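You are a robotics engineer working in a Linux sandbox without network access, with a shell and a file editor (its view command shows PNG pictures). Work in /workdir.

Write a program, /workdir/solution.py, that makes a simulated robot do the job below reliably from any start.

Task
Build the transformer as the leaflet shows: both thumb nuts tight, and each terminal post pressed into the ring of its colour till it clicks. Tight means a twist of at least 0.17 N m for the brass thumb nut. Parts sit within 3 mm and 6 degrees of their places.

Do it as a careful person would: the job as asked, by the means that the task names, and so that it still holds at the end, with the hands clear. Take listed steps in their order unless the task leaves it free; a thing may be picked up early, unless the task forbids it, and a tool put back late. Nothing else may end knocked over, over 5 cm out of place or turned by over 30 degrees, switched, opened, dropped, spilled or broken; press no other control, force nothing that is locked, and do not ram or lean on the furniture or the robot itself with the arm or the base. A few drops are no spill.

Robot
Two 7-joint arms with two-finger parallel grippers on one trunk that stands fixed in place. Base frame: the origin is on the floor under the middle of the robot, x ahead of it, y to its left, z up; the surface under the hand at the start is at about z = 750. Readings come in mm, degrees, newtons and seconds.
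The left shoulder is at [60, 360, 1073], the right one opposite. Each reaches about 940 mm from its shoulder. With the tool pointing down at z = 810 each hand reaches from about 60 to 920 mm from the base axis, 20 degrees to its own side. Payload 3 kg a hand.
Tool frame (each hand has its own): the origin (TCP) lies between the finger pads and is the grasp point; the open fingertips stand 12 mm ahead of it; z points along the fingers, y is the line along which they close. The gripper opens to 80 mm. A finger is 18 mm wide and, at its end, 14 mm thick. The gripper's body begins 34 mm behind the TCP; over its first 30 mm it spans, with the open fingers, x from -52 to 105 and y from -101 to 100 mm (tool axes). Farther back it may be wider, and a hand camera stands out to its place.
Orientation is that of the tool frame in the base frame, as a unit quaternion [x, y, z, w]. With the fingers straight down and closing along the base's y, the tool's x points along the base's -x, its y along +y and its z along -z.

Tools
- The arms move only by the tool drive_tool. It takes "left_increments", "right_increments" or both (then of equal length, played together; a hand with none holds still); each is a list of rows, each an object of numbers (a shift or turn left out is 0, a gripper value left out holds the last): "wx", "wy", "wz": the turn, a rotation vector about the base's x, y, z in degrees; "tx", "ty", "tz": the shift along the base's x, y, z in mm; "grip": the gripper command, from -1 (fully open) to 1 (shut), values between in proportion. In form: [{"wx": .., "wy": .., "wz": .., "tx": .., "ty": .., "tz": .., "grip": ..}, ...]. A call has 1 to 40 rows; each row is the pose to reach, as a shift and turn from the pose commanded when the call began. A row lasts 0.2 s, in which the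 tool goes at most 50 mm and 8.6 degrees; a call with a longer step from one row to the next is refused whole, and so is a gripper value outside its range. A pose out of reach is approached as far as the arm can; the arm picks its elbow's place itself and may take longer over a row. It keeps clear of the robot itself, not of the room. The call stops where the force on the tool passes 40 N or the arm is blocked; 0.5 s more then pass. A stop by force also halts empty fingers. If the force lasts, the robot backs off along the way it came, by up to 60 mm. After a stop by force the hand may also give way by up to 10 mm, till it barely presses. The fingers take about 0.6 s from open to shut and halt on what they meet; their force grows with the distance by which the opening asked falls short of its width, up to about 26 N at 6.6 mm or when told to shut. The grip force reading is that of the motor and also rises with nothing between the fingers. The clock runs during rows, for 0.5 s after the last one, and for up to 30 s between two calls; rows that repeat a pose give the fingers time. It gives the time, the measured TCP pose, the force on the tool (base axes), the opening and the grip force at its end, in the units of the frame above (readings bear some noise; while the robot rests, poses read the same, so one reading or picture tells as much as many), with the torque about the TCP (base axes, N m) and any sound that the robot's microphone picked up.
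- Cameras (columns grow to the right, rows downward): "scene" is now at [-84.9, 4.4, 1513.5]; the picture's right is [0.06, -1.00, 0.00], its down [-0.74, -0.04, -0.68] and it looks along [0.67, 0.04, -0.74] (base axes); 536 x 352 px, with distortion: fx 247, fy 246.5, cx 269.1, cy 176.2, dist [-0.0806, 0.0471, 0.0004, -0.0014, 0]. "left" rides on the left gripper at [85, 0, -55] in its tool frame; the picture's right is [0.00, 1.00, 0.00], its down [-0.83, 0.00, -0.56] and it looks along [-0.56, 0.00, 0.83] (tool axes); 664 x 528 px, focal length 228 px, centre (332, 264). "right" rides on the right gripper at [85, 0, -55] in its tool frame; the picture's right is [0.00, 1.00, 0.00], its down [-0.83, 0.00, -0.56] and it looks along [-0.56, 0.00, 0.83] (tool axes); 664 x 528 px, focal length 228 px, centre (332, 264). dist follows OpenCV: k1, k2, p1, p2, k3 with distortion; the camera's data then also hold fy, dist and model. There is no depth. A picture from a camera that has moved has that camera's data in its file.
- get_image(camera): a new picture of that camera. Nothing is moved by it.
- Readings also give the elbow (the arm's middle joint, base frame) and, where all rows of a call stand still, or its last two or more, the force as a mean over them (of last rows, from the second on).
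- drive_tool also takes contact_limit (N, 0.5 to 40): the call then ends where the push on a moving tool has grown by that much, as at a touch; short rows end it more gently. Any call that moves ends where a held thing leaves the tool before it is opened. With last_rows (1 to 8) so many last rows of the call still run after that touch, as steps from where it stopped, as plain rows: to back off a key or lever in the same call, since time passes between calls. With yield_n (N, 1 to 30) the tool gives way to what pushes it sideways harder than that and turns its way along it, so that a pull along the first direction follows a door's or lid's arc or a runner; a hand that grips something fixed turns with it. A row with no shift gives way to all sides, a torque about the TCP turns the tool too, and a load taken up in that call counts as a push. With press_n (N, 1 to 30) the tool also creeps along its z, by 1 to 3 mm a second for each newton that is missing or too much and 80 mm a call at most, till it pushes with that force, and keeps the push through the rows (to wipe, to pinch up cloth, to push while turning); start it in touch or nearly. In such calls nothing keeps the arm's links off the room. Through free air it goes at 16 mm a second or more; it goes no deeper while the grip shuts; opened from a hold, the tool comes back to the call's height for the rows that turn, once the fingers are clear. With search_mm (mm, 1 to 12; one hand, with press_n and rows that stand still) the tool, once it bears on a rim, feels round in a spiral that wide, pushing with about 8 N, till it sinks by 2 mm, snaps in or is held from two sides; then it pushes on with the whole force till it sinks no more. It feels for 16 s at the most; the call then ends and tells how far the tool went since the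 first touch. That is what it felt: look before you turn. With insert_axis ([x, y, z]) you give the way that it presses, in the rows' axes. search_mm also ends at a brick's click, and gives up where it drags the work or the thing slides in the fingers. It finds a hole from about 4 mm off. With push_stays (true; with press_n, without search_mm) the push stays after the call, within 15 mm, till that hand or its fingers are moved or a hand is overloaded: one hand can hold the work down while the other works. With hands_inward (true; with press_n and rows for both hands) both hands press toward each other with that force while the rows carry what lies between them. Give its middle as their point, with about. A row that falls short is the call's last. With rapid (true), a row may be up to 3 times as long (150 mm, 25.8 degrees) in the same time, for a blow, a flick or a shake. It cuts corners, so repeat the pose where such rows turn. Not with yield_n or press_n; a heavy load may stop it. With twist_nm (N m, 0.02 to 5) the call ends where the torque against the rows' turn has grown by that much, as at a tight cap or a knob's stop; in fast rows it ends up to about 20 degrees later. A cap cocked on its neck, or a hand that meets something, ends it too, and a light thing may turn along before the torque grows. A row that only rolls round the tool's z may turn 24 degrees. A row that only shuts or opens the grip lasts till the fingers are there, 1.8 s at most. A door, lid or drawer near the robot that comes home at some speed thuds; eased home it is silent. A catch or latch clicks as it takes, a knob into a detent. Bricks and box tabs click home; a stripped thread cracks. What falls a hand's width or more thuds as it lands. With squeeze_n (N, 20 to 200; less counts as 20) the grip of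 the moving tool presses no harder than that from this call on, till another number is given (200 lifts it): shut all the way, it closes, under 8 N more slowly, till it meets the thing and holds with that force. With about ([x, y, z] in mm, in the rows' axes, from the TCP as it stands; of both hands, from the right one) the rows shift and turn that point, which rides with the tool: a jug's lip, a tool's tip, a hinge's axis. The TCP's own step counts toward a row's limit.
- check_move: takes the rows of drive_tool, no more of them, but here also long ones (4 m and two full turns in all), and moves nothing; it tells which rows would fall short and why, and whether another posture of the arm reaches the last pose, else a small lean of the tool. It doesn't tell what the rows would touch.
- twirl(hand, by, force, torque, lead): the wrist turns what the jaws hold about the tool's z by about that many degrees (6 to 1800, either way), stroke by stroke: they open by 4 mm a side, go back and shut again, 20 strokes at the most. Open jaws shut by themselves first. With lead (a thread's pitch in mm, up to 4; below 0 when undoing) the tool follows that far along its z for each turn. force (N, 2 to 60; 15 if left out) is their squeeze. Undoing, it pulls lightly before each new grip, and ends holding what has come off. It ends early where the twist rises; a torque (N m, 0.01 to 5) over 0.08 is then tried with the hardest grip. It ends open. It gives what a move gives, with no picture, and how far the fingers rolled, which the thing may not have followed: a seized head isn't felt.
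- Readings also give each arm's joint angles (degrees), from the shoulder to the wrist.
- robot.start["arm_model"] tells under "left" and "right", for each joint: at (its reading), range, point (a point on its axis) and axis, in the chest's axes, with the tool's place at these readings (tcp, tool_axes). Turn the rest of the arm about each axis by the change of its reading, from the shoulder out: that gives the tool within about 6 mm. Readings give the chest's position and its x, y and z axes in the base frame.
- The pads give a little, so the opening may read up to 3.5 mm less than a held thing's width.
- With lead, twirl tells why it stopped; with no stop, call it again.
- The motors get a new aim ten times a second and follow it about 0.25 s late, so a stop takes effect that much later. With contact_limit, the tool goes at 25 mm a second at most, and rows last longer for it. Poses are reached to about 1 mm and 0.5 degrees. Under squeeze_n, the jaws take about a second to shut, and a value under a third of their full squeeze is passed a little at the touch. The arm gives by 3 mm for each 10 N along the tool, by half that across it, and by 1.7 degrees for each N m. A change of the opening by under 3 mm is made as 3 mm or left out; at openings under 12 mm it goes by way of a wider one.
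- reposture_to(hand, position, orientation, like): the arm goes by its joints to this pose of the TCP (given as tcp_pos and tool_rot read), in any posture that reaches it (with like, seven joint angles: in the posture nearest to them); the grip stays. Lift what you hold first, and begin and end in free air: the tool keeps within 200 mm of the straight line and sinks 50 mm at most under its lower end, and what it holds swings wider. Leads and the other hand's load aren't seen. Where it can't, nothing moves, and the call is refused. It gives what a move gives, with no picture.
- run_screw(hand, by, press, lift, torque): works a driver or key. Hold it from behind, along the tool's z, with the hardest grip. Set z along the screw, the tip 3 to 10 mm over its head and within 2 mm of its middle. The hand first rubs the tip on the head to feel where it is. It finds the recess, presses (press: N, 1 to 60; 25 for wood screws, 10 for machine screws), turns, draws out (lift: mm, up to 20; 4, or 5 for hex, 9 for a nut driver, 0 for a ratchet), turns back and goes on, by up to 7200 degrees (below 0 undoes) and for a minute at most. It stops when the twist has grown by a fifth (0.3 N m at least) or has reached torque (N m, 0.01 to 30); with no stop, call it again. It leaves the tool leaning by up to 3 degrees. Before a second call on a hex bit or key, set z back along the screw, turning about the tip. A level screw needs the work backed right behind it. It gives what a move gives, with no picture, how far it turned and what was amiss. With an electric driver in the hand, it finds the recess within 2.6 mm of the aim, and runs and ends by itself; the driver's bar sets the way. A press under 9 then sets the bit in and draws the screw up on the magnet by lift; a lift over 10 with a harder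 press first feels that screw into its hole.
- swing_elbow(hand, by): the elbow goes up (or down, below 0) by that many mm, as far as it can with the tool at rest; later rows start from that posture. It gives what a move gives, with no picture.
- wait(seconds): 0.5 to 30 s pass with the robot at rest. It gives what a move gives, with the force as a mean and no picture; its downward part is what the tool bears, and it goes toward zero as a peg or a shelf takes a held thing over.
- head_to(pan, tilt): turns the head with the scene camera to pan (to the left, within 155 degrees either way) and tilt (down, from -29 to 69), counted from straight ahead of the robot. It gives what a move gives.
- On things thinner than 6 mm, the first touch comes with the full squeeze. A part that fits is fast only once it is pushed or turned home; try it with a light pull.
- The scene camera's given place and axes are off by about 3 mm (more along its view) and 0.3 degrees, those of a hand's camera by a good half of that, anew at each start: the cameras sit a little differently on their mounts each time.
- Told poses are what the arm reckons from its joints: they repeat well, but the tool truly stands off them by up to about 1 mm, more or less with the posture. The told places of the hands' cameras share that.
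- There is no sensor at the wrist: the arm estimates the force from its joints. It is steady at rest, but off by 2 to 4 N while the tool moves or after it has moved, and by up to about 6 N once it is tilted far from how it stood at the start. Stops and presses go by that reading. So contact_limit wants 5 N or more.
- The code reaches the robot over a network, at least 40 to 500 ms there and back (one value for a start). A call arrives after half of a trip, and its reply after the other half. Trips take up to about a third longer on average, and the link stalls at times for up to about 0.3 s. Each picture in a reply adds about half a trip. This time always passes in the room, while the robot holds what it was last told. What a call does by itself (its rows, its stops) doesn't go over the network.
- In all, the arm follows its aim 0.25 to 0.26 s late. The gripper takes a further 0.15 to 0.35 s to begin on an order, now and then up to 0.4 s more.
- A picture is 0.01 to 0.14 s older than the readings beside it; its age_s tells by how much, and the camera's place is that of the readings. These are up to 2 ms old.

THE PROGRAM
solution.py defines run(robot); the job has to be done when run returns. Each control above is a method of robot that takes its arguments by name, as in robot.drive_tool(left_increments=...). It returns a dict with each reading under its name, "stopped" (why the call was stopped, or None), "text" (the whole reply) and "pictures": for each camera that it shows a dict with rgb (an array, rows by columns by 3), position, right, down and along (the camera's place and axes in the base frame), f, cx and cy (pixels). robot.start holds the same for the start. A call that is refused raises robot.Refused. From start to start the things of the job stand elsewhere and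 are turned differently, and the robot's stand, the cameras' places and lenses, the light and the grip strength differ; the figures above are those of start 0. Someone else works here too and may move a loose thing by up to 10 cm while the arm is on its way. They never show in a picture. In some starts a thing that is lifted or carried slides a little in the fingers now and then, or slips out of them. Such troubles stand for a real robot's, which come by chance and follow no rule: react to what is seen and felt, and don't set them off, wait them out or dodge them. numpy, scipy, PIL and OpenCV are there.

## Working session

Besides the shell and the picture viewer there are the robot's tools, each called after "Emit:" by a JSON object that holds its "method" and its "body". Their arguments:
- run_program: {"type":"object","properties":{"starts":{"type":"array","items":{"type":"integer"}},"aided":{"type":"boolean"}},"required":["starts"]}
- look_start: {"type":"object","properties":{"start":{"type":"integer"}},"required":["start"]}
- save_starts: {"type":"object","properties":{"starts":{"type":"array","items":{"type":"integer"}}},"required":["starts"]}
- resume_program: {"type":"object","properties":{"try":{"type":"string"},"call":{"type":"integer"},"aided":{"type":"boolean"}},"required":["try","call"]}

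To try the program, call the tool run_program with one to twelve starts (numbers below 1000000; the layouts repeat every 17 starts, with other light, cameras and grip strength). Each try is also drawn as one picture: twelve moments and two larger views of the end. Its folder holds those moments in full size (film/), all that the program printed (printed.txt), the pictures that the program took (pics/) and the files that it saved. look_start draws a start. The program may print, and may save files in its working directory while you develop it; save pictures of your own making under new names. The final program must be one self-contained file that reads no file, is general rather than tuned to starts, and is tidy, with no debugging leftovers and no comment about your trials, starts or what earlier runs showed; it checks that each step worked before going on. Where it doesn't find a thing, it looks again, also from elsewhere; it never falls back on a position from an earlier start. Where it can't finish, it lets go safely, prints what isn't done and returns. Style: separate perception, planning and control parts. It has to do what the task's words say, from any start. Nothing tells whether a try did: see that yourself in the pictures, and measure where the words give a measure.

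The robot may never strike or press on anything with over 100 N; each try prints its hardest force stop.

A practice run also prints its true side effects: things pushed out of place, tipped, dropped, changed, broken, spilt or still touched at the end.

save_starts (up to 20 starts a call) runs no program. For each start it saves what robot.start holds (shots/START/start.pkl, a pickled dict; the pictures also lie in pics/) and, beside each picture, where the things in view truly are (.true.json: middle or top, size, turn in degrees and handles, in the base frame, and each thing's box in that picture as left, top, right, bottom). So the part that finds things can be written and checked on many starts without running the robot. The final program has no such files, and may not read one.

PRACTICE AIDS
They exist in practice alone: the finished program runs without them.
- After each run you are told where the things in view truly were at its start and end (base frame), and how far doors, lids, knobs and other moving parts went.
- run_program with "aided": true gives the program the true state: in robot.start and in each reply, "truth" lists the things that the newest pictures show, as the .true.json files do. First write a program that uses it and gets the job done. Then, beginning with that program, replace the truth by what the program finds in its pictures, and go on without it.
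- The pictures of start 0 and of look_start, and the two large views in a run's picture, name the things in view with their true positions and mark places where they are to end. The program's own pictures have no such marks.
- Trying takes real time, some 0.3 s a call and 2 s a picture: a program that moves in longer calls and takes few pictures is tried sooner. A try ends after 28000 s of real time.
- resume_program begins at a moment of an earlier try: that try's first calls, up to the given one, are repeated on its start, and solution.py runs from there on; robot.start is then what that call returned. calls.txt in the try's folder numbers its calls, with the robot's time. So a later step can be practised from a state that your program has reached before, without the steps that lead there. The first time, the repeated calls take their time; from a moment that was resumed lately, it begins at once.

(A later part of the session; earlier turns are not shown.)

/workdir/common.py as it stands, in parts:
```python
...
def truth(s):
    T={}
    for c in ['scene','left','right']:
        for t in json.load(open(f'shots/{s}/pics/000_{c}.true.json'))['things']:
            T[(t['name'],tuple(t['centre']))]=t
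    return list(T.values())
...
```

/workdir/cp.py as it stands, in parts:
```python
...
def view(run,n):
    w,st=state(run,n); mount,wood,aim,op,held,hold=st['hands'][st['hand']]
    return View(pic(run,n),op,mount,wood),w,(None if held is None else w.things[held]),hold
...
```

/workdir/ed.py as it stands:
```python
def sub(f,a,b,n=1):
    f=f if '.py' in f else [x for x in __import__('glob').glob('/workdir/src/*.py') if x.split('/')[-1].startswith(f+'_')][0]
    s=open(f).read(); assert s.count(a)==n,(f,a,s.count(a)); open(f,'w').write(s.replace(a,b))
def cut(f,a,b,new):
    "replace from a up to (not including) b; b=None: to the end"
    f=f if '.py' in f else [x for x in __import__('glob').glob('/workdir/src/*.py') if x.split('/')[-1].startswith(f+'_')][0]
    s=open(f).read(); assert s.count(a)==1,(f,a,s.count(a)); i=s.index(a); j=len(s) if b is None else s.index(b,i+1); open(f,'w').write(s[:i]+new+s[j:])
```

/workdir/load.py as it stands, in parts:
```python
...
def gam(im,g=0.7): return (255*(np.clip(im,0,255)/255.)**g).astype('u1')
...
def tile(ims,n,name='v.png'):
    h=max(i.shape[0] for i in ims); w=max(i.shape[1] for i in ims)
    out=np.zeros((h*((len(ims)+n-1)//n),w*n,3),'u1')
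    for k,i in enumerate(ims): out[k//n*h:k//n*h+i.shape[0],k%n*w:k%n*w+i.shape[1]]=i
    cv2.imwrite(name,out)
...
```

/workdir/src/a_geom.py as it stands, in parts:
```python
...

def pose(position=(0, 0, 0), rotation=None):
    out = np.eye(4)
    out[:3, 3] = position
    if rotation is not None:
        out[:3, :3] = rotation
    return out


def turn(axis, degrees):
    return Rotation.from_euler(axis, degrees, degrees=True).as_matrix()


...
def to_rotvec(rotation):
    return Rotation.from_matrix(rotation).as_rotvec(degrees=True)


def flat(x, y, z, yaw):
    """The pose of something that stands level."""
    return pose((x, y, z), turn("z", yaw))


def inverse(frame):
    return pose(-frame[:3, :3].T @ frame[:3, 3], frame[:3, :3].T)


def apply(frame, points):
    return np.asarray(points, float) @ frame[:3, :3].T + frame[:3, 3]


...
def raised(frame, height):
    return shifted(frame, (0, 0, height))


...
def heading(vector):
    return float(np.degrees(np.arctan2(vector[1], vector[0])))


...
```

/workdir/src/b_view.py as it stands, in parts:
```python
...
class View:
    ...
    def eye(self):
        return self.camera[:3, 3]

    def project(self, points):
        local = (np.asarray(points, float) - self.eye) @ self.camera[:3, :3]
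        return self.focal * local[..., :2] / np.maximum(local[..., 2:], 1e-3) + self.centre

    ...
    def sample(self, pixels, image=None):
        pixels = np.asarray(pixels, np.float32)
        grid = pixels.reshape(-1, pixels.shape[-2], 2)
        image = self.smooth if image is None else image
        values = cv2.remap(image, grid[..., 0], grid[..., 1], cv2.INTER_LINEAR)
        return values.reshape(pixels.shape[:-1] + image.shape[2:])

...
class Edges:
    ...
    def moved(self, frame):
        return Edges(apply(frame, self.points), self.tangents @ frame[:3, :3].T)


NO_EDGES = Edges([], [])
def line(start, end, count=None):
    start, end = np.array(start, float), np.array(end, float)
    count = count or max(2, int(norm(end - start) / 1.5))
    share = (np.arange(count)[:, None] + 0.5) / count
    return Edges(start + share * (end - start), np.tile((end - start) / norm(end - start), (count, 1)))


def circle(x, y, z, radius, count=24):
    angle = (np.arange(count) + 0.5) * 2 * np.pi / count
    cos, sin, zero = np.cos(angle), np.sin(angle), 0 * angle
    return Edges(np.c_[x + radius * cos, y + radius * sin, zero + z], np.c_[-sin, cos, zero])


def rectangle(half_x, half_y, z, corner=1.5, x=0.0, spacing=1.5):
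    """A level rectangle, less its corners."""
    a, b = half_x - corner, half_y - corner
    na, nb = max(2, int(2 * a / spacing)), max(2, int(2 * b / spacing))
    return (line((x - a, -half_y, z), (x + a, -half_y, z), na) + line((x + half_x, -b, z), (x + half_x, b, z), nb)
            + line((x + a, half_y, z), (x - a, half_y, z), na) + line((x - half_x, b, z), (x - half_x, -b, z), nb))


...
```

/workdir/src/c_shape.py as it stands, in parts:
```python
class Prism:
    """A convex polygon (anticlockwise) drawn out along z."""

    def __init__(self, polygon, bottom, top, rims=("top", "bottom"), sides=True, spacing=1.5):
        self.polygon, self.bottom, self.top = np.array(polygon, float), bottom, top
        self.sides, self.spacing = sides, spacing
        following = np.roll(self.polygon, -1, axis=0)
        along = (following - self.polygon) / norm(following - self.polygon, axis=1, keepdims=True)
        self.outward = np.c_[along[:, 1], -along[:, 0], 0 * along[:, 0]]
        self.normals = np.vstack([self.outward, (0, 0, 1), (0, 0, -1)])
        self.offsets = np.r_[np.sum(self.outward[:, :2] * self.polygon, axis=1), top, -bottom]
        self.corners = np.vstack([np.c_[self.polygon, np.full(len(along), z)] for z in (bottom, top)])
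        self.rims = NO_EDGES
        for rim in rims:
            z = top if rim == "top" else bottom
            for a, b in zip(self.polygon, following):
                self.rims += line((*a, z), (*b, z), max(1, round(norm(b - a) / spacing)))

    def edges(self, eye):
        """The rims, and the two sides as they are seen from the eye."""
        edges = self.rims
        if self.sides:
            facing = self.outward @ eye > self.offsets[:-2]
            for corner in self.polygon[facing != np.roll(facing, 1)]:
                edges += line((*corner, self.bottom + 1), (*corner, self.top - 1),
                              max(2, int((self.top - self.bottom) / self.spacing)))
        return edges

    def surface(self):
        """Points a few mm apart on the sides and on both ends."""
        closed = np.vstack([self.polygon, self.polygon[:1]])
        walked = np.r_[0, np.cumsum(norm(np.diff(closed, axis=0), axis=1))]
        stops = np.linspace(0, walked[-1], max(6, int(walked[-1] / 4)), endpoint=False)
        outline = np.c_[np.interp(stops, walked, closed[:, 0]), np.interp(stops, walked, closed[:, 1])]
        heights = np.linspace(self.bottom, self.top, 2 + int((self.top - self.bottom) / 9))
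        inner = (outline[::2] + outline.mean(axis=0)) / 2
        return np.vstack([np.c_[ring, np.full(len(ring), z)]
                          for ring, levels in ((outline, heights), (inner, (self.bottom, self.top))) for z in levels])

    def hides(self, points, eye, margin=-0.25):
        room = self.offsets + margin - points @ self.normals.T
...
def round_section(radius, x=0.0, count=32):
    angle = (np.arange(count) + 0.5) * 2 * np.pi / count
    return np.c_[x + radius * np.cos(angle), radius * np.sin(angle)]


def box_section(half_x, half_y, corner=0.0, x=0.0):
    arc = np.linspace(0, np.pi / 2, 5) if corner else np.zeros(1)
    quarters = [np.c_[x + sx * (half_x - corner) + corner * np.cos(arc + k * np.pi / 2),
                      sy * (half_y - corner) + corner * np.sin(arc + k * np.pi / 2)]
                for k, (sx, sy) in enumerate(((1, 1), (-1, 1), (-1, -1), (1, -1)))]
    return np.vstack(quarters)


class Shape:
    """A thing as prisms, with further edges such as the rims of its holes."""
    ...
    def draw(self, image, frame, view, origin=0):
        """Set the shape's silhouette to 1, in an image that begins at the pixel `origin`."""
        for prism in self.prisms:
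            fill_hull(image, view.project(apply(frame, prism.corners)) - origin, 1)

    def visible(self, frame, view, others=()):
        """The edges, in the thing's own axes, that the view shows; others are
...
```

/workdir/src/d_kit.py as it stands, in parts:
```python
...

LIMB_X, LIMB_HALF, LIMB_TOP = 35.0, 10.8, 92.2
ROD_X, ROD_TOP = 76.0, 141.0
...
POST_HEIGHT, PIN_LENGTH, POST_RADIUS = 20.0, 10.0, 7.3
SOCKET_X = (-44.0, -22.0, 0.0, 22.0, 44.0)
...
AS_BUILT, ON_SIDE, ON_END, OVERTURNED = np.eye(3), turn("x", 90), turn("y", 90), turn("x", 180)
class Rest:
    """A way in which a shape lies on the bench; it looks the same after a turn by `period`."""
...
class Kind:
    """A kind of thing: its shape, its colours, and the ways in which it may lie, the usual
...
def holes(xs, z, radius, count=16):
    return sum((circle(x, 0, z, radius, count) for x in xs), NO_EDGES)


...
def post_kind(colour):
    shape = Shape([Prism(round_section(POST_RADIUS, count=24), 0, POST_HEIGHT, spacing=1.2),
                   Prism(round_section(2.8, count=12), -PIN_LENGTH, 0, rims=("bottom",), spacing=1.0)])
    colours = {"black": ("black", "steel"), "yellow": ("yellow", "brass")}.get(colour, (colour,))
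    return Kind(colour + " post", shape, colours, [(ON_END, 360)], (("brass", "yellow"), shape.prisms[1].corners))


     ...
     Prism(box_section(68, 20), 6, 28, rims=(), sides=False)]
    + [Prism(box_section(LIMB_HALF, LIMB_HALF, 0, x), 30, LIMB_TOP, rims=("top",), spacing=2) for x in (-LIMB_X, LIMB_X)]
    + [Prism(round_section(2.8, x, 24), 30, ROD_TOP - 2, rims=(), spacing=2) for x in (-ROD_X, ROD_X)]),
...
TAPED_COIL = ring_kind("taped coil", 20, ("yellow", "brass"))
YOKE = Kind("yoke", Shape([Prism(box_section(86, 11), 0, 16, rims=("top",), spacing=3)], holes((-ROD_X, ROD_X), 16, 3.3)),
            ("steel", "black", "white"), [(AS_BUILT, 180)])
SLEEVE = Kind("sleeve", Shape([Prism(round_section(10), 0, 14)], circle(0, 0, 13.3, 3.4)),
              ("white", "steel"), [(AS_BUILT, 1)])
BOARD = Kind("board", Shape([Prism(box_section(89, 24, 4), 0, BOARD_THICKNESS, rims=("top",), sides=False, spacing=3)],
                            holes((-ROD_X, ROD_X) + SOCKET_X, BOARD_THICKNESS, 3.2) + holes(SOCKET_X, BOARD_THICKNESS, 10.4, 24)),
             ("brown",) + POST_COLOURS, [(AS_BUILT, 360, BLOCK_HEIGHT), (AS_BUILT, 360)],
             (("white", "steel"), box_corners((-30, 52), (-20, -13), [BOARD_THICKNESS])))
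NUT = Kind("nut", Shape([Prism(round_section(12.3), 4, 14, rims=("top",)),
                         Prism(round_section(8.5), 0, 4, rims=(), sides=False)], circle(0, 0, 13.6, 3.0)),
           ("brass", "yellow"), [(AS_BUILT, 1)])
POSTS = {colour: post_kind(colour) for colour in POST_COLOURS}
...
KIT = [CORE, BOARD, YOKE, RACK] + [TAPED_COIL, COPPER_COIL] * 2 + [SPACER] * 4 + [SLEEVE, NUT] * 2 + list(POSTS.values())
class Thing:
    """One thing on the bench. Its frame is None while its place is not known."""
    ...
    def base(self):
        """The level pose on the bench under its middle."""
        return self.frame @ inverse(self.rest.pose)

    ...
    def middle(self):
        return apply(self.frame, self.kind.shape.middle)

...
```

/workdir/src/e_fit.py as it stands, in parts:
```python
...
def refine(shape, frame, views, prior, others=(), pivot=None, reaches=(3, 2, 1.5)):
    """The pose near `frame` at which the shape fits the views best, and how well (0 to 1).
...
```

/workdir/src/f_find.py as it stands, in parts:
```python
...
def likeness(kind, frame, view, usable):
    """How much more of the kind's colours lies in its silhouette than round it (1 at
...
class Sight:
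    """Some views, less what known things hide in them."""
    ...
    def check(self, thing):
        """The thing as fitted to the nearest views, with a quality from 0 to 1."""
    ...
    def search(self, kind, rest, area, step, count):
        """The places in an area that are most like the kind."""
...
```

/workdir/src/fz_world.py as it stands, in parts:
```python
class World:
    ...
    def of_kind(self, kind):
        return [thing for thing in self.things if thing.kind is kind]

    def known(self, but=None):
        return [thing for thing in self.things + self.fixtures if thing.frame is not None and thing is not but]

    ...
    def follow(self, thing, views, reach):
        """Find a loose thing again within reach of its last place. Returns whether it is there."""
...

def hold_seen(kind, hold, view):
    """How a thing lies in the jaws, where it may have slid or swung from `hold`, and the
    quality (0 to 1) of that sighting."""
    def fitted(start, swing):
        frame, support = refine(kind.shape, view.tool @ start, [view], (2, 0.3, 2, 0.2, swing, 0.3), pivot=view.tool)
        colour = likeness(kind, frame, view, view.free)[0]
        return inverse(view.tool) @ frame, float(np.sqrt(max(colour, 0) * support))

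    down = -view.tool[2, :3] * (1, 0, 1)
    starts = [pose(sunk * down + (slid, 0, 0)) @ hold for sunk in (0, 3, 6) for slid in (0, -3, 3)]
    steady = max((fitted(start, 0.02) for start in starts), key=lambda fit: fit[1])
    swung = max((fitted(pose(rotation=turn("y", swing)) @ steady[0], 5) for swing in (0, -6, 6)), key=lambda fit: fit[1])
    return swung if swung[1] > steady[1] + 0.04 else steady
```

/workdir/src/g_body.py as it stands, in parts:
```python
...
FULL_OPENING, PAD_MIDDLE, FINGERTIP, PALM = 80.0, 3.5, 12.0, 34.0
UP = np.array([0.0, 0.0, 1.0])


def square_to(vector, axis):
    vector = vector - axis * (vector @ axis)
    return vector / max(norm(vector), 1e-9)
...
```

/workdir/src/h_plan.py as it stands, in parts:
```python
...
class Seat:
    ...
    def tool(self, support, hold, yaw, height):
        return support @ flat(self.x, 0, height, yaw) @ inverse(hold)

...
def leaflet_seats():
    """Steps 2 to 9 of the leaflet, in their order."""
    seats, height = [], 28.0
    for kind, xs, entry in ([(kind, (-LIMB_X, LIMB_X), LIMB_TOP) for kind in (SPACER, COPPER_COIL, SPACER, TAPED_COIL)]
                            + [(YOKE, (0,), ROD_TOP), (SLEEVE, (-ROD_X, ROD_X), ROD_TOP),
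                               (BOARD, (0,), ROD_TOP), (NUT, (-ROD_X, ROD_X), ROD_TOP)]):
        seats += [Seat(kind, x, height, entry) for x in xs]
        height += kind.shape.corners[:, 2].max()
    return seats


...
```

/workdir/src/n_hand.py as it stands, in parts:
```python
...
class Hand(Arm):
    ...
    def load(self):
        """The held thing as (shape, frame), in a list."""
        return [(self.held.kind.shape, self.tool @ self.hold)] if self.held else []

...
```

View /workdir/v.png

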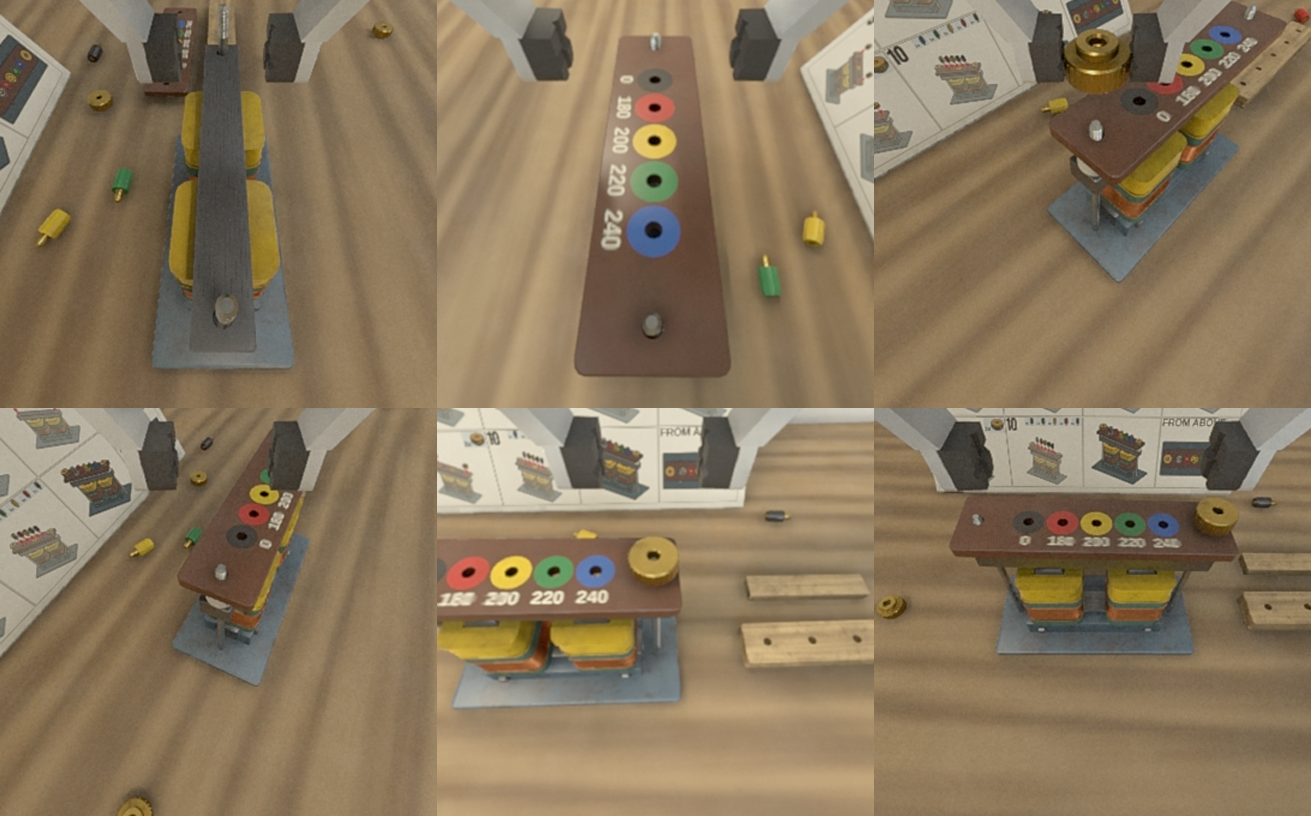

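```bash
cd /workdir && python3 -c "
from common import *
seen=set()
for s in (0,1,2):
  for t in truth(s):
    if t['name'] not in seen: seen.add(t['name']); print({k:v for k,v in t.items() if k not in('box',)})
" | cut -c1-220; grep -B1 "^ hold" runs/013_start0/log.txt | grep -v '^--' | paste - - | cut -c1-120; cat > t20.py <<'EOF'
from cp import *
run=sys.argv[1]; ims=[]
for n in map(int,sys.argv[2:]):
    v,w,th,hold=view(run,n); k=th.kind
    h,q=hold_seen(k,hold,v)
    for H in (hold,h):
        f=v.tool@H; e=k.shape.visible(f,v).moved(f)
        ims.append(draw(v,[e],size=330))
tile(ims,4)
EOF
python3 t20.py 013_start0 $(grep -B1 "^ hold" runs/013_start0/log.txt | grep -o '#[0-9]*' | tr -d '#' | tail -8 | grep -v 328 | grep -v 253)
```

```text
{'name': 'transformer core', 'centre': [648.0, 70.0, 820.0], 'size': [190.0, 90.0, 141.0], 'yaw': -90.0, 'tilt': 0, 'foot_top_z': [750.0, 891.0]}
{'name': 'green spacer', 'centre': [519.0, 54.0, 755.0], 'size': [50.0, 50.0, 10.0], 'yaw': 163.0, 'tilt': 0, 'foot_top_z': [750.0, 760.0]}
{'name': 'bare copper coil', 'centre': [440.0, 293.0, 762.0], 'size': [50.0, 50.0, 24.0], 'yaw': -12.0, 'tilt': 0, 'foot_top_z': [750.0, 774.0]}
{'name': 'taped coil', 'centre': [468.0, 374.0, 760.0], 'size': [50.0, 50.0, 20.0], 'yaw': -138.0, 'tilt': 0, 'foot_top_z': [750.0, 770.0]}
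{'name': 'core yoke', 'centre': [765.0, 194.0, 758.0], 'size': [172.0, 22.0, 16.0], 'yaw': 93.0, 'tilt': 0, 'foot_top_z': [750.0, 766.0]}
{'name': 'porcelain sleeve', 'centre': [585.0, -148.0, 757.0], 'size': [20.0, 20.0, 14.0], 'yaw': 4.0, 'tilt': 0, 'foot_top_z': [750.0, 764.0]}
{'name': 'terminal board', 'centre': [708.0, -162.0, 766.0], 'size': [178.0, 48.0, 8.0], 'yaw': -91.0, 'tilt': 0, 'foot_top_z': [762.0, 770.0]}
{'name': 'brass thumb nut', 'centre': [425.0, -211.0, 757.0], 'size': [25.0, 25.0, 14.0], 'yaw': -24.0, 'tilt': 0, 'foot_top_z': [750.0, 764.0]}
{'name': 'green terminal post', 'centre': [737.0, 36.0, 757.0], 'size': [15.0, 15.0, 30.0], 'yaw': -92.0, 'tilt': 90, 'foot_top_z': [750.0, 765.0]}
  #32 image left	 hold q0.89 [-0.2  0.1 14. ] d[ 0.1  0.1 -0. ] [-0.  0.  0.]
  #49 image right	 hold q0.83 [ 0.   0.1 14. ] d[0.5 0.1 0.5] [-0.1  0.  -0.1]
  #68 image left	 hold q0.75 [-0.2  0.1 25.7] d[-0.5  0.1  0.9] [ 0.1  0.  -0.1]
  #91 image right	 hold q0.66 [ 0.3  0.  25.2] d[0.3 0.  0.1] [-0.  0.  0.]
  #110 image left	 hold q0.88 [-0.4  0.1 14.7] d[-0.2  0.1  0.3] [-0.1  0.  -0. ]
  #130 image left	 hold q0.89 [-3.5  0.1 15.7] d[-0.5  0.1  0.8] [ 0.  0. -0.]
  #143 image right	 hold q0.87 [-1.1  0.  14.2] d[-0.8  0.   0.4] [ 0.   0.  -0.1]
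  #171 image left	 hold q0.85 [-0.1  0.1 19.1] d[-0.2  0.1  0.6] [-0.  0.  0.]
  #187 image left	 hold q0.86 [-4.1  0.1 18.5] d[-0.6  0.1  0.1] [ 0.  0. -0.]
  #199 image right	 hold q0.88 [-0.9  0.  19.3] d[-0.6  0.   0.4] [-0.1  0.  -0.1]
  #221 image left	 hold q0.73 [ 3.  -0.1 17.5] d[ 2.8 -0.1  3.6] [ 0. -0.  0.]
  #244 image left	 hold q0.87 [-2.1  0.  17.8] d[-2.4  0.   2.5] [-0.   1.9 -0. ]
  #259 image left	 hold q0.92 [-2.1 -0.  17.4] d[-2.6 -0.   2.5] [0.  1.2 0. ]
  #281 image right	 hold q0.63 [ 0.  -0.2 11.9] d[-0.6 -0.2  0.7] [ 0.2 -0.   0. ]
  #328 image left	 hold q0.78 [-1.6  0.1 17.7] d[-1.8  0.1  2.7] [ 0. -0. -0.]
  #346 image right	 hold q0.89 [-3.4 -0.  16.8] d[-3.1 -0.   1.9] [-0.  0. -0.]
  #369 image right	 hold q0.86 [-13.4  -0.    7.8] d[-2.9 -0.   1.6] [-0.  0.  0.]
  #383 image left	 hold q0.62 [ 0.1 -0.2 16.8] d[-1.3 -0.2  1.1] [ 0. -0.  0.]
```

View /workdir/v.png

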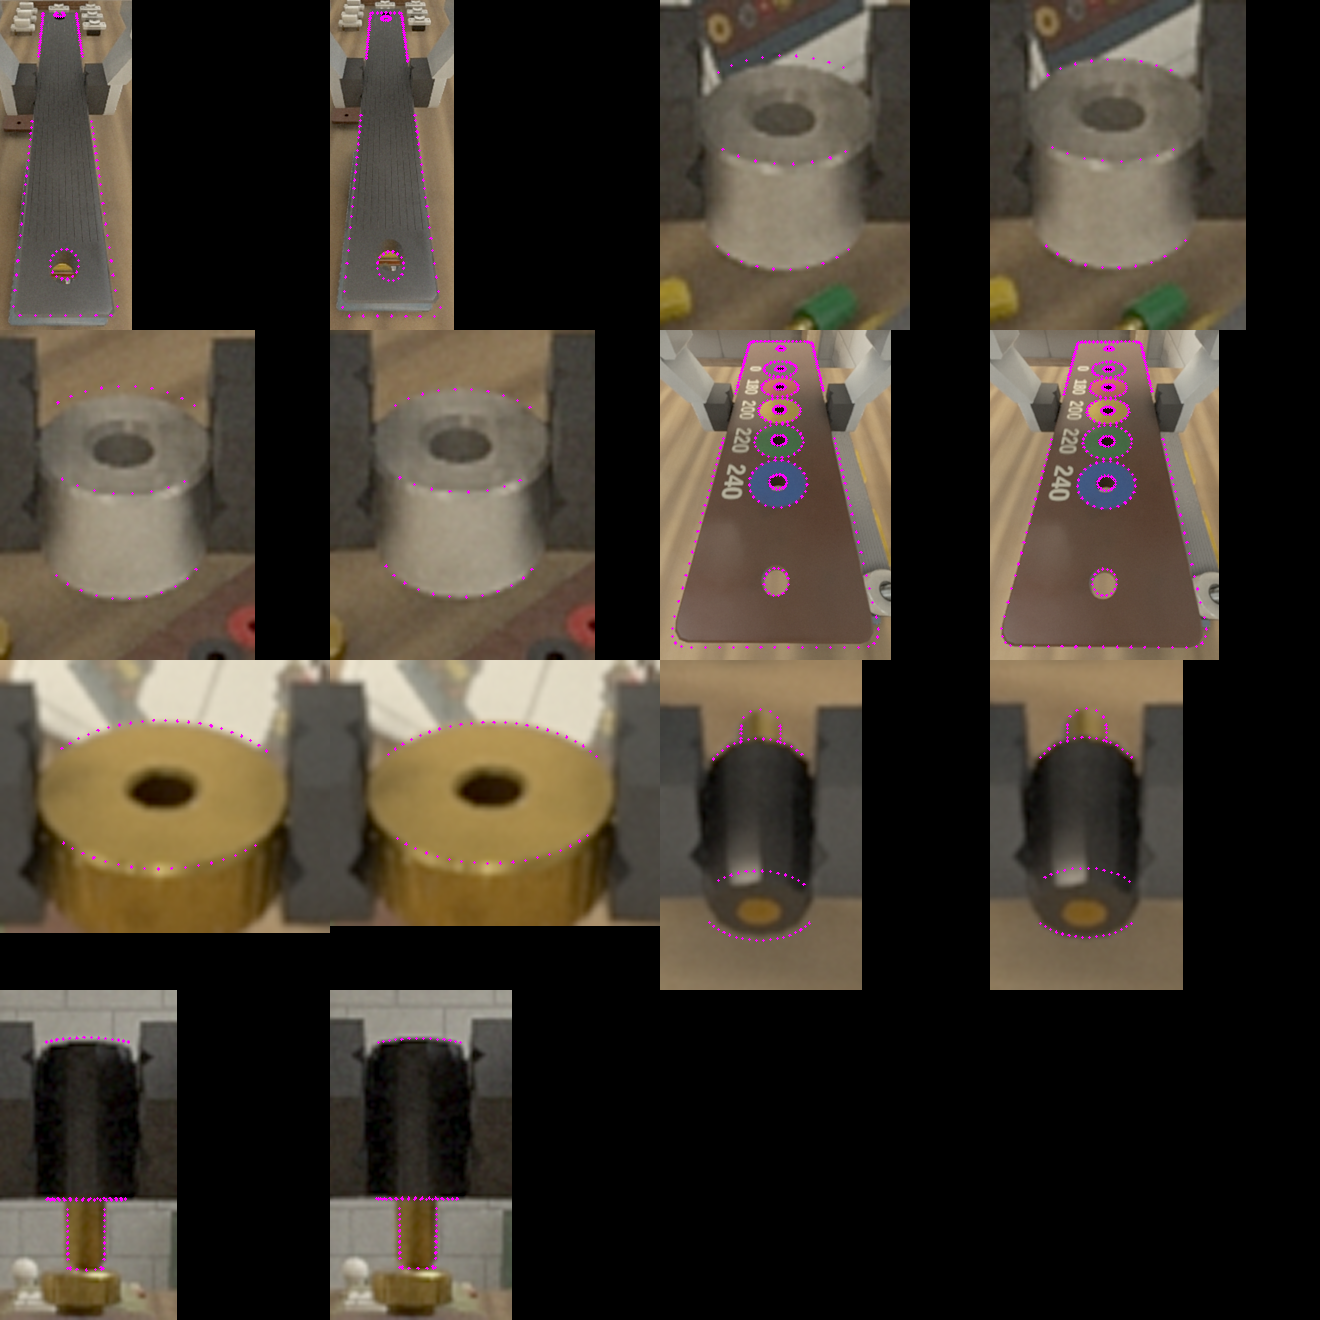

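```bash
cd /workdir && python3 - <<'EOF'
from ed import *
cut('c','class Prism:','    def surface(self)','''class Prism:
    """A convex polygon (anticlockwise) drawn out along z; its rims may be bevelled."""

    def __init__(self, polygon, bottom, top, rims=("top", "bottom"), sides=True, spacing=1.5, bevel=0.0):
        self.polygon, self.bottom, self.top = np.array(polygon, float), bottom, top
        self.sides, self.spacing = sides, spacing
        following = np.roll(self.polygon, -1, axis=0)
        along = (following - self.polygon) / norm(following - self.polygon, axis=1, keepdims=True)
        self.outward = np.c_[along[:, 1], -along[:, 0], 0 * along[:, 0]]
        self.walls = np.sum(self.outward[:, :2] * self.polygon, axis=1)
        self.normals, self.offsets = np.vstack([self.outward, UP, -UP]), np.r_[self.walls, top, -bottom]
        self.corners = np.vstack([np.c_[self.polygon, np.full(len(along), z)] for z in (bottom, top)])
        self.rims = NO_EDGES
        for rim in rims:
            sign, z = (1, top - bevel) if rim == "top" else (-1, bottom + bevel)
            for a, b, outward in zip(self.polygon, following, self.outward):
                side = line((*a, z), (*b, z), max(1, round(norm(b - a) / spacing)))
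                self.rims += side.moved(pose(-bevel * outward))
            if bevel:
                self.normals = np.vstack([self.normals, (self.outward + sign * UP) / np.sqrt(2)])
                self.offsets = np.r_[self.offsets, (self.walls - bevel + sign * z) / np.sqrt(2)]

    def edges(self, eye):
        """The rims, and the two sides as they are seen from the eye."""
        edges = self.rims
        if self.sides:
            facing = self.outward @ eye > self.walls
            for corner in self.polygon[facing != np.roll(facing, 1)]:
                edges += line((*corner, self.bottom + 1), (*corner, self.top - 1),
                              max(2, int((self.top - self.bottom) / self.spacing)))
        return edges

''')
sub('g','UP = np.array([0.0, 0.0, 1.0])\n','')
sub('a','\ndef pose(','\nUP = np.array([0.0, 0.0, 1.0])\n\n\ndef pose(')
EOF
cat > t21.py <<'EOF'
from cp import *
# profile of edge offsets (mm, outward positive) for nominal holds
def views(run,pat):
    L=open(f'runs/{run}/log.txt').read().split('\n')
    return [int(re.search(r'#(\d+)',L[i-1]).group(1)) for i,l in enumerate(L) if l.startswith(pat) and 'image' in L[i-1]]
D={}
for run in('012_start0','013_start0'):
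    for n in views(run,' hold'):
        if run[:3]=='013' and n==328: continue
        v,w,th,hold=view(run,n); D.setdefault(th.kind.name.split()[-1] if 'post' in th.kind.name else th.kind.name,[]).append((v,hold))
def ring(h): return lambda r,b: Shape([Prism(box_section(25+r,25+r,9),0,h,rims=("top",),spacing=2,bevel=b)],rectangle(11.35,11.35,h,corner=1))
M={'spacer':ring(10),'copper coil':ring(24),'taped coil':ring(20),
'yoke':lambda r,b:Shape([Prism(box_section(86+r,11+r),0,16,rims=("top",),spacing=3,bevel=b)]),
'sleeve':lambda r,b:Shape([Prism(round_section(10+r),0,14,bevel=b)]),
'board':lambda r,b:Shape([Prism(box_section(89+r,24+r,4),0,8,rims=("top",),sides=False,spacing=3,bevel=b)],holes(SOCKET_X,8,10.4,24)),
'nut':lambda r,b:Shape([Prism(round_section(12.3+r),4,14,bevel=b),Prism(round_section(8.5),0,4,rims=(),sides=False)],circle(0,0,14,3.3)),
'post':lambda r,b:Shape([Prism(round_section(7.3+r,count=24),0,20,spacing=1.2,bevel=b),Prism(round_section(2.8,count=12),-10,0,rims=("bottom",),spacing=1.0,bevel=b)])}
if __name__=='__main__':
  for k,d in D.items():
    print(k,len(d))
    for r in(0,-.3):
      o=''
      for b in(0,.3,.6,.9):
        S=M[k](r,b); R=[]
        for v,hold in d:
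            f,s=refine(S,v.tool@hold,[v],(2,.3,2,.2,.02,.3),pivot=v.tool); R.append([*((inverse(v.tool)@f)[:3,3]-hold[:3,3])[[0,2]],s])
        m=np.mean(R,0); o+=f' | b{b}: {m[0]:5.1f} {m[1]:5.1f} s{m[2]:.2f}'
      print('  r',r,o)
EOF
OMP_NUM_THREADS=1 python3 t21.py
```

```text
spacer 7
  r 0  | b0:  -0.1   0.2 s0.90 | b0.3:   0.4  -0.4 s0.84 | b0.6:   1.2  -1.1 s0.67 | b0.9:   0.3  -0.2 s0.72
  r -0.3  | b0:   0.9  -0.4 s0.92 | b0.3:   1.2  -0.8 s0.82 | b0.6:   1.2  -0.8 s0.64 | b0.9:   1.3  -0.8 s0.74
copper coil 3
  r 0  | b0:   0.0   0.2 s0.76 | b0.3:   0.7  -0.4 s0.74 | b0.6:   0.2   0.1 s0.59 | b0.9:   0.0   0.2 s0.62
  r -0.3  | b0:   0.6  -0.2 s0.77 | b0.3:   0.7  -0.2 s0.57 | b0.6:   0.2   0.1 s0.62 | b0.9:  -0.2   0.4 s0.71
taped coil 3
  r 0  | b0:  -0.5   0.4 s0.86 | b0.3:   0.0  -0.1 s0.82 | b0.6:   0.1  -0.1 s0.74 | b0.9:  -0.2   0.1 s0.70
  r -0.3  | b0:   0.3  -0.1 s0.86 | b0.3:   0.8  -0.6 s0.78 | b0.6:   0.7  -0.5 s0.68 | b0.9:   0.3  -0.1 s0.67
yoke 1
  r 0  | b0:   0.4   2.6 s0.78 | b0.3:   0.0   1.7 s0.95 | b0.6:   0.4   0.1 s0.94 | b0.9:   0.1  -1.6 s0.88
  r -0.3  | b0:   0.1   2.0 s0.95 | b0.3:   0.4   0.4 s0.91 | b0.6:   0.2  -1.3 s0.89 | b0.9:   0.4  -3.2 s0.89
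sleeve 2
  r 0  | b0:  -1.7   1.6 s0.76 | b0.3:  -0.0   0.6 s0.76 | b0.6:   2.8  -1.4 s0.77 | b0.9:   1.1  -0.9 s0.55
  r -0.3  | b0:  -1.4   1.6 s0.93 | b0.3:   1.4  -0.4 s0.95 | b0.6:   2.5  -1.4 s0.79 | b0.9:   0.1   0.1 s0.35
board 1
  r 0  | b0:  -0.6   0.7 s0.75 | b0.3:  -0.3   0.6 s0.89 | b0.6:  -0.0   0.1 s0.80 | b0.9:   0.3   0.0 s0.56
  r -0.3  | b0:  -0.4   0.5 s0.79 | b0.3:  -0.0   0.2 s0.84 | b0.6:   0.2  -0.0 s0.59 | b0.9:   0.0   0.2 s0.44
nut 1
  r 0  | b0:  -3.0   1.8 s0.91 | b0.3:   0.0  -0.2 s0.88 | b0.6:   3.0  -2.2 s0.72 | b0.9:   3.2  -1.8 s0.74
  r -0.3  | b0:  -1.5   0.9 s0.90 | b0.3:   1.4  -1.1 s0.87 | b0.6:   4.4  -3.1 s0.70 | b0.9:   4.0  -2.2 s0.67
post 2
  r 0  | b0:  -2.0   1.3 s0.83 | b0.3:   0.8  -0.6 s0.87 | b0.6:   3.5  -2.5 s0.87 | b0.9:   6.0  -4.2 s0.83
  r -0.3  | b0:  -1.2   0.7 s0.81 | b0.3:   1.7  -1.3 s0.85 | b0.6:   4.4  -3.2 s0.84 | b0.9:   3.9  -2.0 s0.76
```

```bash
cd /workdir && python3 - <<'EOF'
from ed import *
sub('d','LIMB_X, LIMB_HALF, LIMB_TOP = 35.0, 10.8, 92.2','LIMB_X, LIMB_HALF, LIMB_SHOULDER, LIMB_TOP = 35.0, 10.8, 92.2, 95.0')
sub('d','30, LIMB_TOP, rims','30, LIMB_SHOULDER, rims')
sub('d','0, POST_HEIGHT, spacing=1.2)','0, POST_HEIGHT, spacing=1.2, bevel=0.25)')
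sub('d','rims=("bottom",), spacing=1.0)','rims=("bottom",), spacing=1.0, bevel=0.25)')
sub('d','''0, 16, rims=("top",), spacing=3)], holes''','''0, 16, rims=("top",), spacing=3, bevel=0.6)], holes''')
sub('d','Shape([Prism(round_section(10), 0, 14)], circle(0, 0, 13.3, 3.4))','Shape([Prism(round_section(9.85), 0, 14, bevel=0.2)])')
sub('d','rims=("top",), sides=False, spacing=3)],\n                            holes((-ROD','rims=("top",), sides=False, spacing=3, bevel=0.3)],\n                            holes((-ROD')
cut('d','NUT = Kind(','POSTS = ','''NUT = Kind("nut", Shape([Prism(round_section(12.3), 4, 14, bevel=0.3),
                         Prism(round_section(8), 0, 4, rims=("bottom",), sides=False, bevel=0.3)],
                        circle(0, 0, 14, 3.3) + circle(0, 0, 0, 3.3)),
           ("brass", "yellow"), [(AS_BUILT, 1), (OVERTURNED, 1), (ON_SIDE, 360)])
''')
sub('h','''        height += kind.shape.corners[:, 2].max()
''','''        height = LIMB_TOP if kind is TAPED_COIL else height + kind.shape.corners[:, 2].max()
''')
cut('fz','def hold_seen(',None,'''def hold_seen(kind, hold, view):
    """How a thing lies in the jaws, where it may have sunk or swung from `hold`, and the
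    quality (0 to 1) of that sighting."""
    pivot = flat(*view.tool[:3, 3], heading(view.tool[:, 1]) - 90)

    def fitted(start, swing):
        frame, support = refine(kind.shape, start, [view], (0.3, 0.3, 2, 0.2, swing, 0.3), pivot=pivot)
        return frame, float(np.sqrt(max(likeness(kind, frame, view, view.free)[0], 0) * support))

    best = fitted(view.tool @ hold, 0.02)
    for sunk in (3, 6, 9):
        best = max(best, fitted(raised(view.tool @ hold, -sunk), 0.02), key=lambda fit: fit[1] + 0.04 * (fit is best))
    starts = [view.tool @ pose(rotation=turn("y", swing)) @ inverse(view.tool) @ best[0] for swing in (0, -6, 6, -12, 12)]
    swung = max((fitted(start, 4) for start in starts), key=lambda fit: fit[1])
    frame, quality = swung if swung[1] > best[1] + 0.08 else best
    return inverse(view.tool) @ frame, quality
''')
EOF
cat > t22.py <<'EOF'
from t21 import *
for k,d in D.items():
    K=POSTS['black'] if k=='post' else [x for x in KIT if x.name==k][0]
    print(k,*[(lambda r:f'[{(r[0][0,3]-h[0,3]):.1f} {(r[0][2,3]-h[2,3]):.1f} {to_rotvec(r[0][:3,:3]@h[:3,:3].T)[1]:.0f} q{r[1]:.2f}]')(hold_seen(K,h,v)) for v,h in d])
ims=[]
v,w,th,hold=view('013_start0',328)
for H in(hold,hold@inverse(NUT.rests[0].pose)@NUT.rests[1].pose):
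    h,q=hold_seen(NUT,H,v); f=v.tool@h; ims.append(draw(v,[NUT.shape.visible(f,v).moved(f)],size=300)); print(q,h[:3,3])
for n in(298,310,322,338,307,319):
    v,w,_,_=view('013_start0',n); th=min(w.of_kind(NUT),key=lambda t:norm(t.middle[:2]-v.tool[:2,3]))
    o=''
    w.follow(th,[v],100)
    for r in NUT.rests[:2]:
        s=max((Sight([v],w.known(th)).check(Thing(NUT,th.base@flat(dx,dy,0,0)@r.pose,r)) for dx,dy in((0,0),(2,0),(-2,0),(0,2),(0,-2))),key=lambda s:s.quality); o+=f' {s.quality:.2f} {s.base[:2,3]}'
        if n<340 and n not in(307,298): ims.append(draw(v,[NUT.shape.visible(s.frame,v).moved(s.frame)],size=300,pad=8))
    print(n,NUT.rests.index(th.rest),o)
tile(ims,4)
EOF
OMP_NUM_THREADS=1 python3 t22.py
```

```text
spacer [-0.1 -0.9 0 q0.89] [0.2 0.5 0 q0.84] [-0.0 0.0 0 q0.89] [0.3 0.6 0 q0.82] [-0.1 0.3 0 q0.89] [-0.4 0.8 0 q0.88] [-0.5 0.2 0 q0.88]
copper coil [0.1 -0.2 -0 q0.79] [-0.1 0.7 0 q0.74] [0.2 0.1 0 q0.66]
taped coil [-0.1 0.6 0 q0.85] [-0.4 -0.0 0 q0.83] [-0.4 0.2 0 q0.87]
yoke [0.0 0.0 -0 q0.73]
sleeve [0.5 0.4 2 q0.87] [-0.1 0.6 0 q0.85]
board [-0.3 0.5 -0 q0.64]
nut [-0.0 -0.2 -0 q0.87]
post [-0.1 -0.3 0 q0.84] [0.2 0.1 -0 q0.60]
0.7033331419069964 [ 0.32  0.11 16.17]
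0.6374309897153604 [ 0.13  0.26 -0.36]
298 0  0.90 [ 426.76 -210.27] 0.67 [ 424.77 -210.71]
310 1  0.72 [ 435.37 -136.44] 0.86 [ 438.26 -135.95]
322 1  0.75 [483.39 -75.29] 0.79 [484.11 -77.73]
338 0  0.79 [781.29 -70.58] 0.64 [783.16 -71.49]
307 1  0.80 [ 437.31 -136.24] 0.84 [ 438.68 -136.07]
319 1  0.82 [482.39 -79.27] 0.86 [483.7  -79.92]
```

View /workdir/v.png

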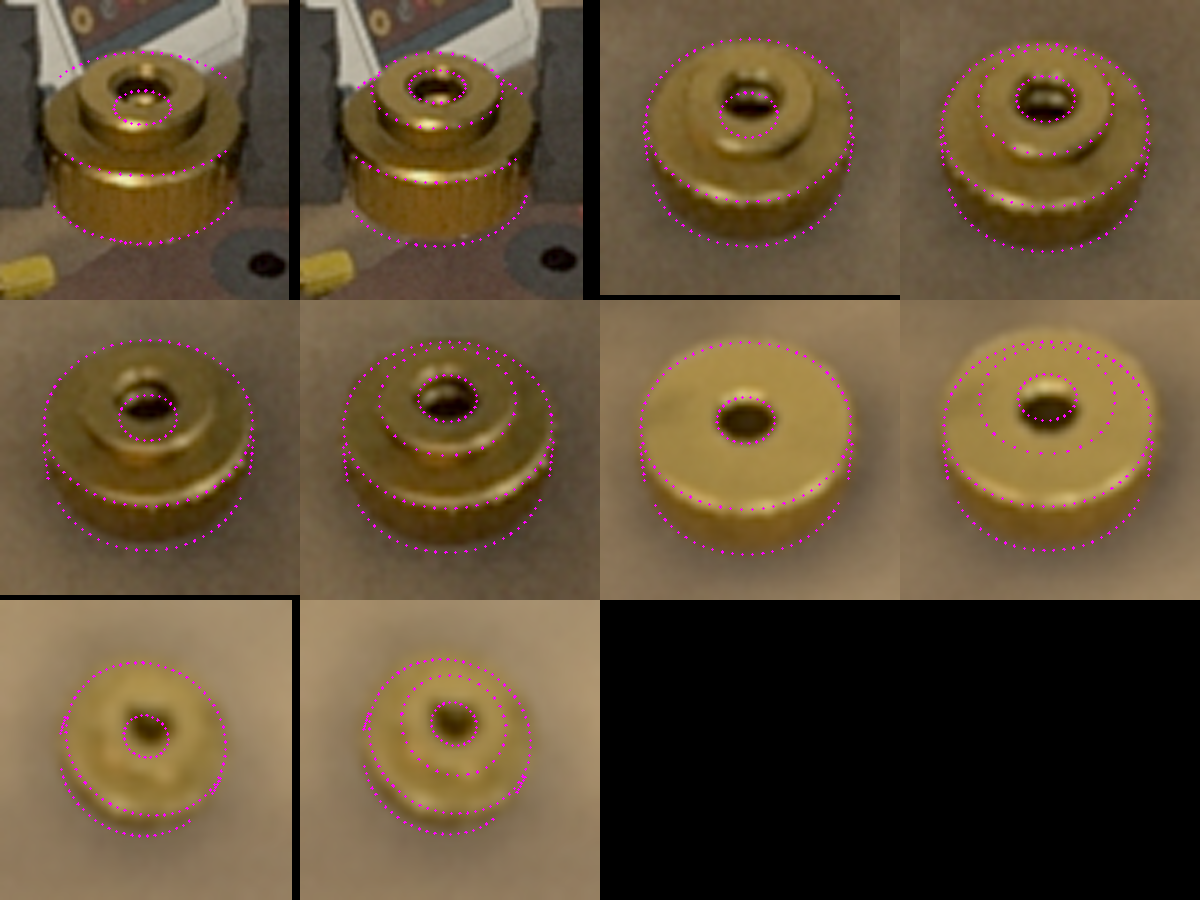

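```bash
cd /workdir && cat > t23.py <<'EOF'
from cp import *
V=[]
for n,o in((310,1),(322,1),(307,1),(298,0),(338,0)):
    v,w,_,_=view('013_start0',n); th=min(w.of_kind(NUT),key=lambda t:norm(t.middle[:2]-v.tool[:2,3])); w.follow(th,[v],100); V.append((v,th.base,o,.6))
for n,o in((328,1),(346,0)):
    v,w,th,hold=view('013_start0',n); V.append((v,v.tool@hold,o,.6))
def sc(S,v,base,o):
    R=Rest(S,OVERTURNED if o else AS_BUILT,1)
    return max(refine(S,base@flat(dx,dy,0,0)@R.pose,[v],(2,2,.6,.01,.01,.01),pivot=base)[1] for dx,dy in((0,0),(1.5,0),(-1.5,0),(0,1.5),(0,-1.5)))
res=[]
for rc,hc,b,rh in itertools.product((7,7.5,8),(4,5),(.3,.6),(2.9,3.3)):
    S=Shape([Prism(round_section(12.3),hc,14,bevel=b),Prism(round_section(rc),0,hc,rims=("bottom",),sides=False,bevel=.3)],circle(0,0,14,rh)+circle(0,0,0,rh))
    a=np.array([[sc(S,v,base,o),sc(S,v,base,1-o)] for v,base,o,_ in V]); res.append((a[:,0].mean(),rc,hc,b,rh,a[:,0],a[:,0]-a[:,1]))
for r in sorted(res,key=lambda r:-r[0])[:8]: print(*r)
for v,base,o,_ in V:
    f,_=refine(NUT.shape,base,[v],(2,2,.6,.01,.01,.01),pivot=base)
    P=np.stack([v.sample(v.project(apply(f,circle(0,0,14,r).points))[None])[0].mean(1) for r in np.arange(5.5,10.6,.5)])
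    print(o,np.mean(np.sort(np.ptp(P,axis=0))[-12:])/P.mean())
EOF
OMP_NUM_THREADS=1 python3 t23.py
```

```text
0.7771697098580558 8 4 0.3 3.3 [0.8  0.79 0.79 0.9  0.68 0.6  0.88] [ 0.2   0.1   0.07  0.42  0.24 -0.06  0.57]
0.7722185778474272 7.5 4 0.3 3.3 [0.8  0.69 0.78 0.9  0.68 0.68 0.88] [0.2  0.   0.06 0.43 0.24 0.05 0.56]
0.7704505353716172 7.5 5 0.3 3.3 [0.72 0.65 0.79 0.9  0.71 0.85 0.77] [-0.02 -0.14  0.04  0.49  0.26  0.37  0.45]
0.756483718401503 7.5 5 0.3 2.9 [0.65 0.68 0.8  0.9  0.74 0.78 0.75] [-0.14 -0.12  0.06  0.48  0.26  0.19  0.52]
0.7478707153748677 8 4 0.3 2.9 [0.72 0.76 0.82 0.87 0.69 0.59 0.78] [ 0.1   0.11  0.09  0.39  0.24 -0.08  0.54]
0.7459051440540739 8 5 0.3 3.3 [0.73 0.68 0.8  0.9  0.71 0.67 0.74] [-0.01 -0.12  0.04  0.49  0.26  0.14  0.4 ]
0.742920594755897 7.5 4 0.3 2.9 [0.73 0.68 0.8  0.87 0.69 0.65 0.77] [0.11 0.03 0.07 0.41 0.25 0.01 0.52]
0.7374285066081164 8 5 0.3 2.9 [0.69 0.65 0.83 0.9  0.74 0.65 0.71] [-0.1  -0.15  0.09  0.46  0.26  0.07  0.47]
1 0.49050492
1 0.7189791
1 0.21107408
0 0.062484313
0 0.06396864
1 1.0612701
0 0.16514206
```

```bash
cd /workdir && python3 -c "
from load import *
a=[cv2.resize(gam(pickle.load(open(f'shots/{s}/start.pkl','rb'))['pictures']['scene']['rgb'][:290,:,::-1]),None,fx=.7,fy=.7,interpolation=cv2.INTER_AREA) for s in range(1,17)]
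tile(a,4)
for s in range(17):
    st=pickle.load(open(f'shots/{s}/start.pkl','rb')); print(s,st['left_tcp_pos'],st['right_tcp_pos'],end=' | ')
"
```

```text
0 [465.0, 223.0, 1090.1] [664.2, -162.4, 1088.8] | 1 [569.5, 309.2, 1113.4] [642.2, -140.4, 1058.4] | 2 [617.8, 318.9, 1005.9] [585.7, -253.6, 1060.3] | 3 [658.2, 174.5, 1050.6] [600.4, -307.3, 1078.1] | 4 [608.7, 228.2, 1102.7] [597.8, -216.1, 1066.4] | 5 [590.2, 203.6, 1011.3] [597.0, -249.4, 1018.3] | 6 [479.0, 76.6, 1022.9] [572.4, -324.5, 1083.5] | 7 [514.8, 184.6, 1062.5] [563.0, -195.9, 1008.3] | 8 [542.7, 235.0, 1068.9] [578.9, -166.2, 1111.2] | 9 [589.1, 276.9, 1053.6] [569.3, -177.8, 1075.0] | 10 [503.6, 265.5, 1038.2] [517.5, -178.2, 1067.2] | 11 [650.2, 163.0, 1095.4] [538.7, -332.8, 1062.7] | 12 [602.9, 221.4, 1050.1] [571.6, -369.9, 1109.1] | 13 [543.8, 229.6, 1047.6] [628.5, -228.3, 1036.9] | 14 [507.4, 316.9, 1051.7] [552.2, -176.5, 1027.8] | 15 [595.1, 170.3, 1039.4] [619.7, -319.0, 1094.6] | 16 [586.6, 197.4, 1040.9] [597.7, -343.2, 1106.9] | 
```

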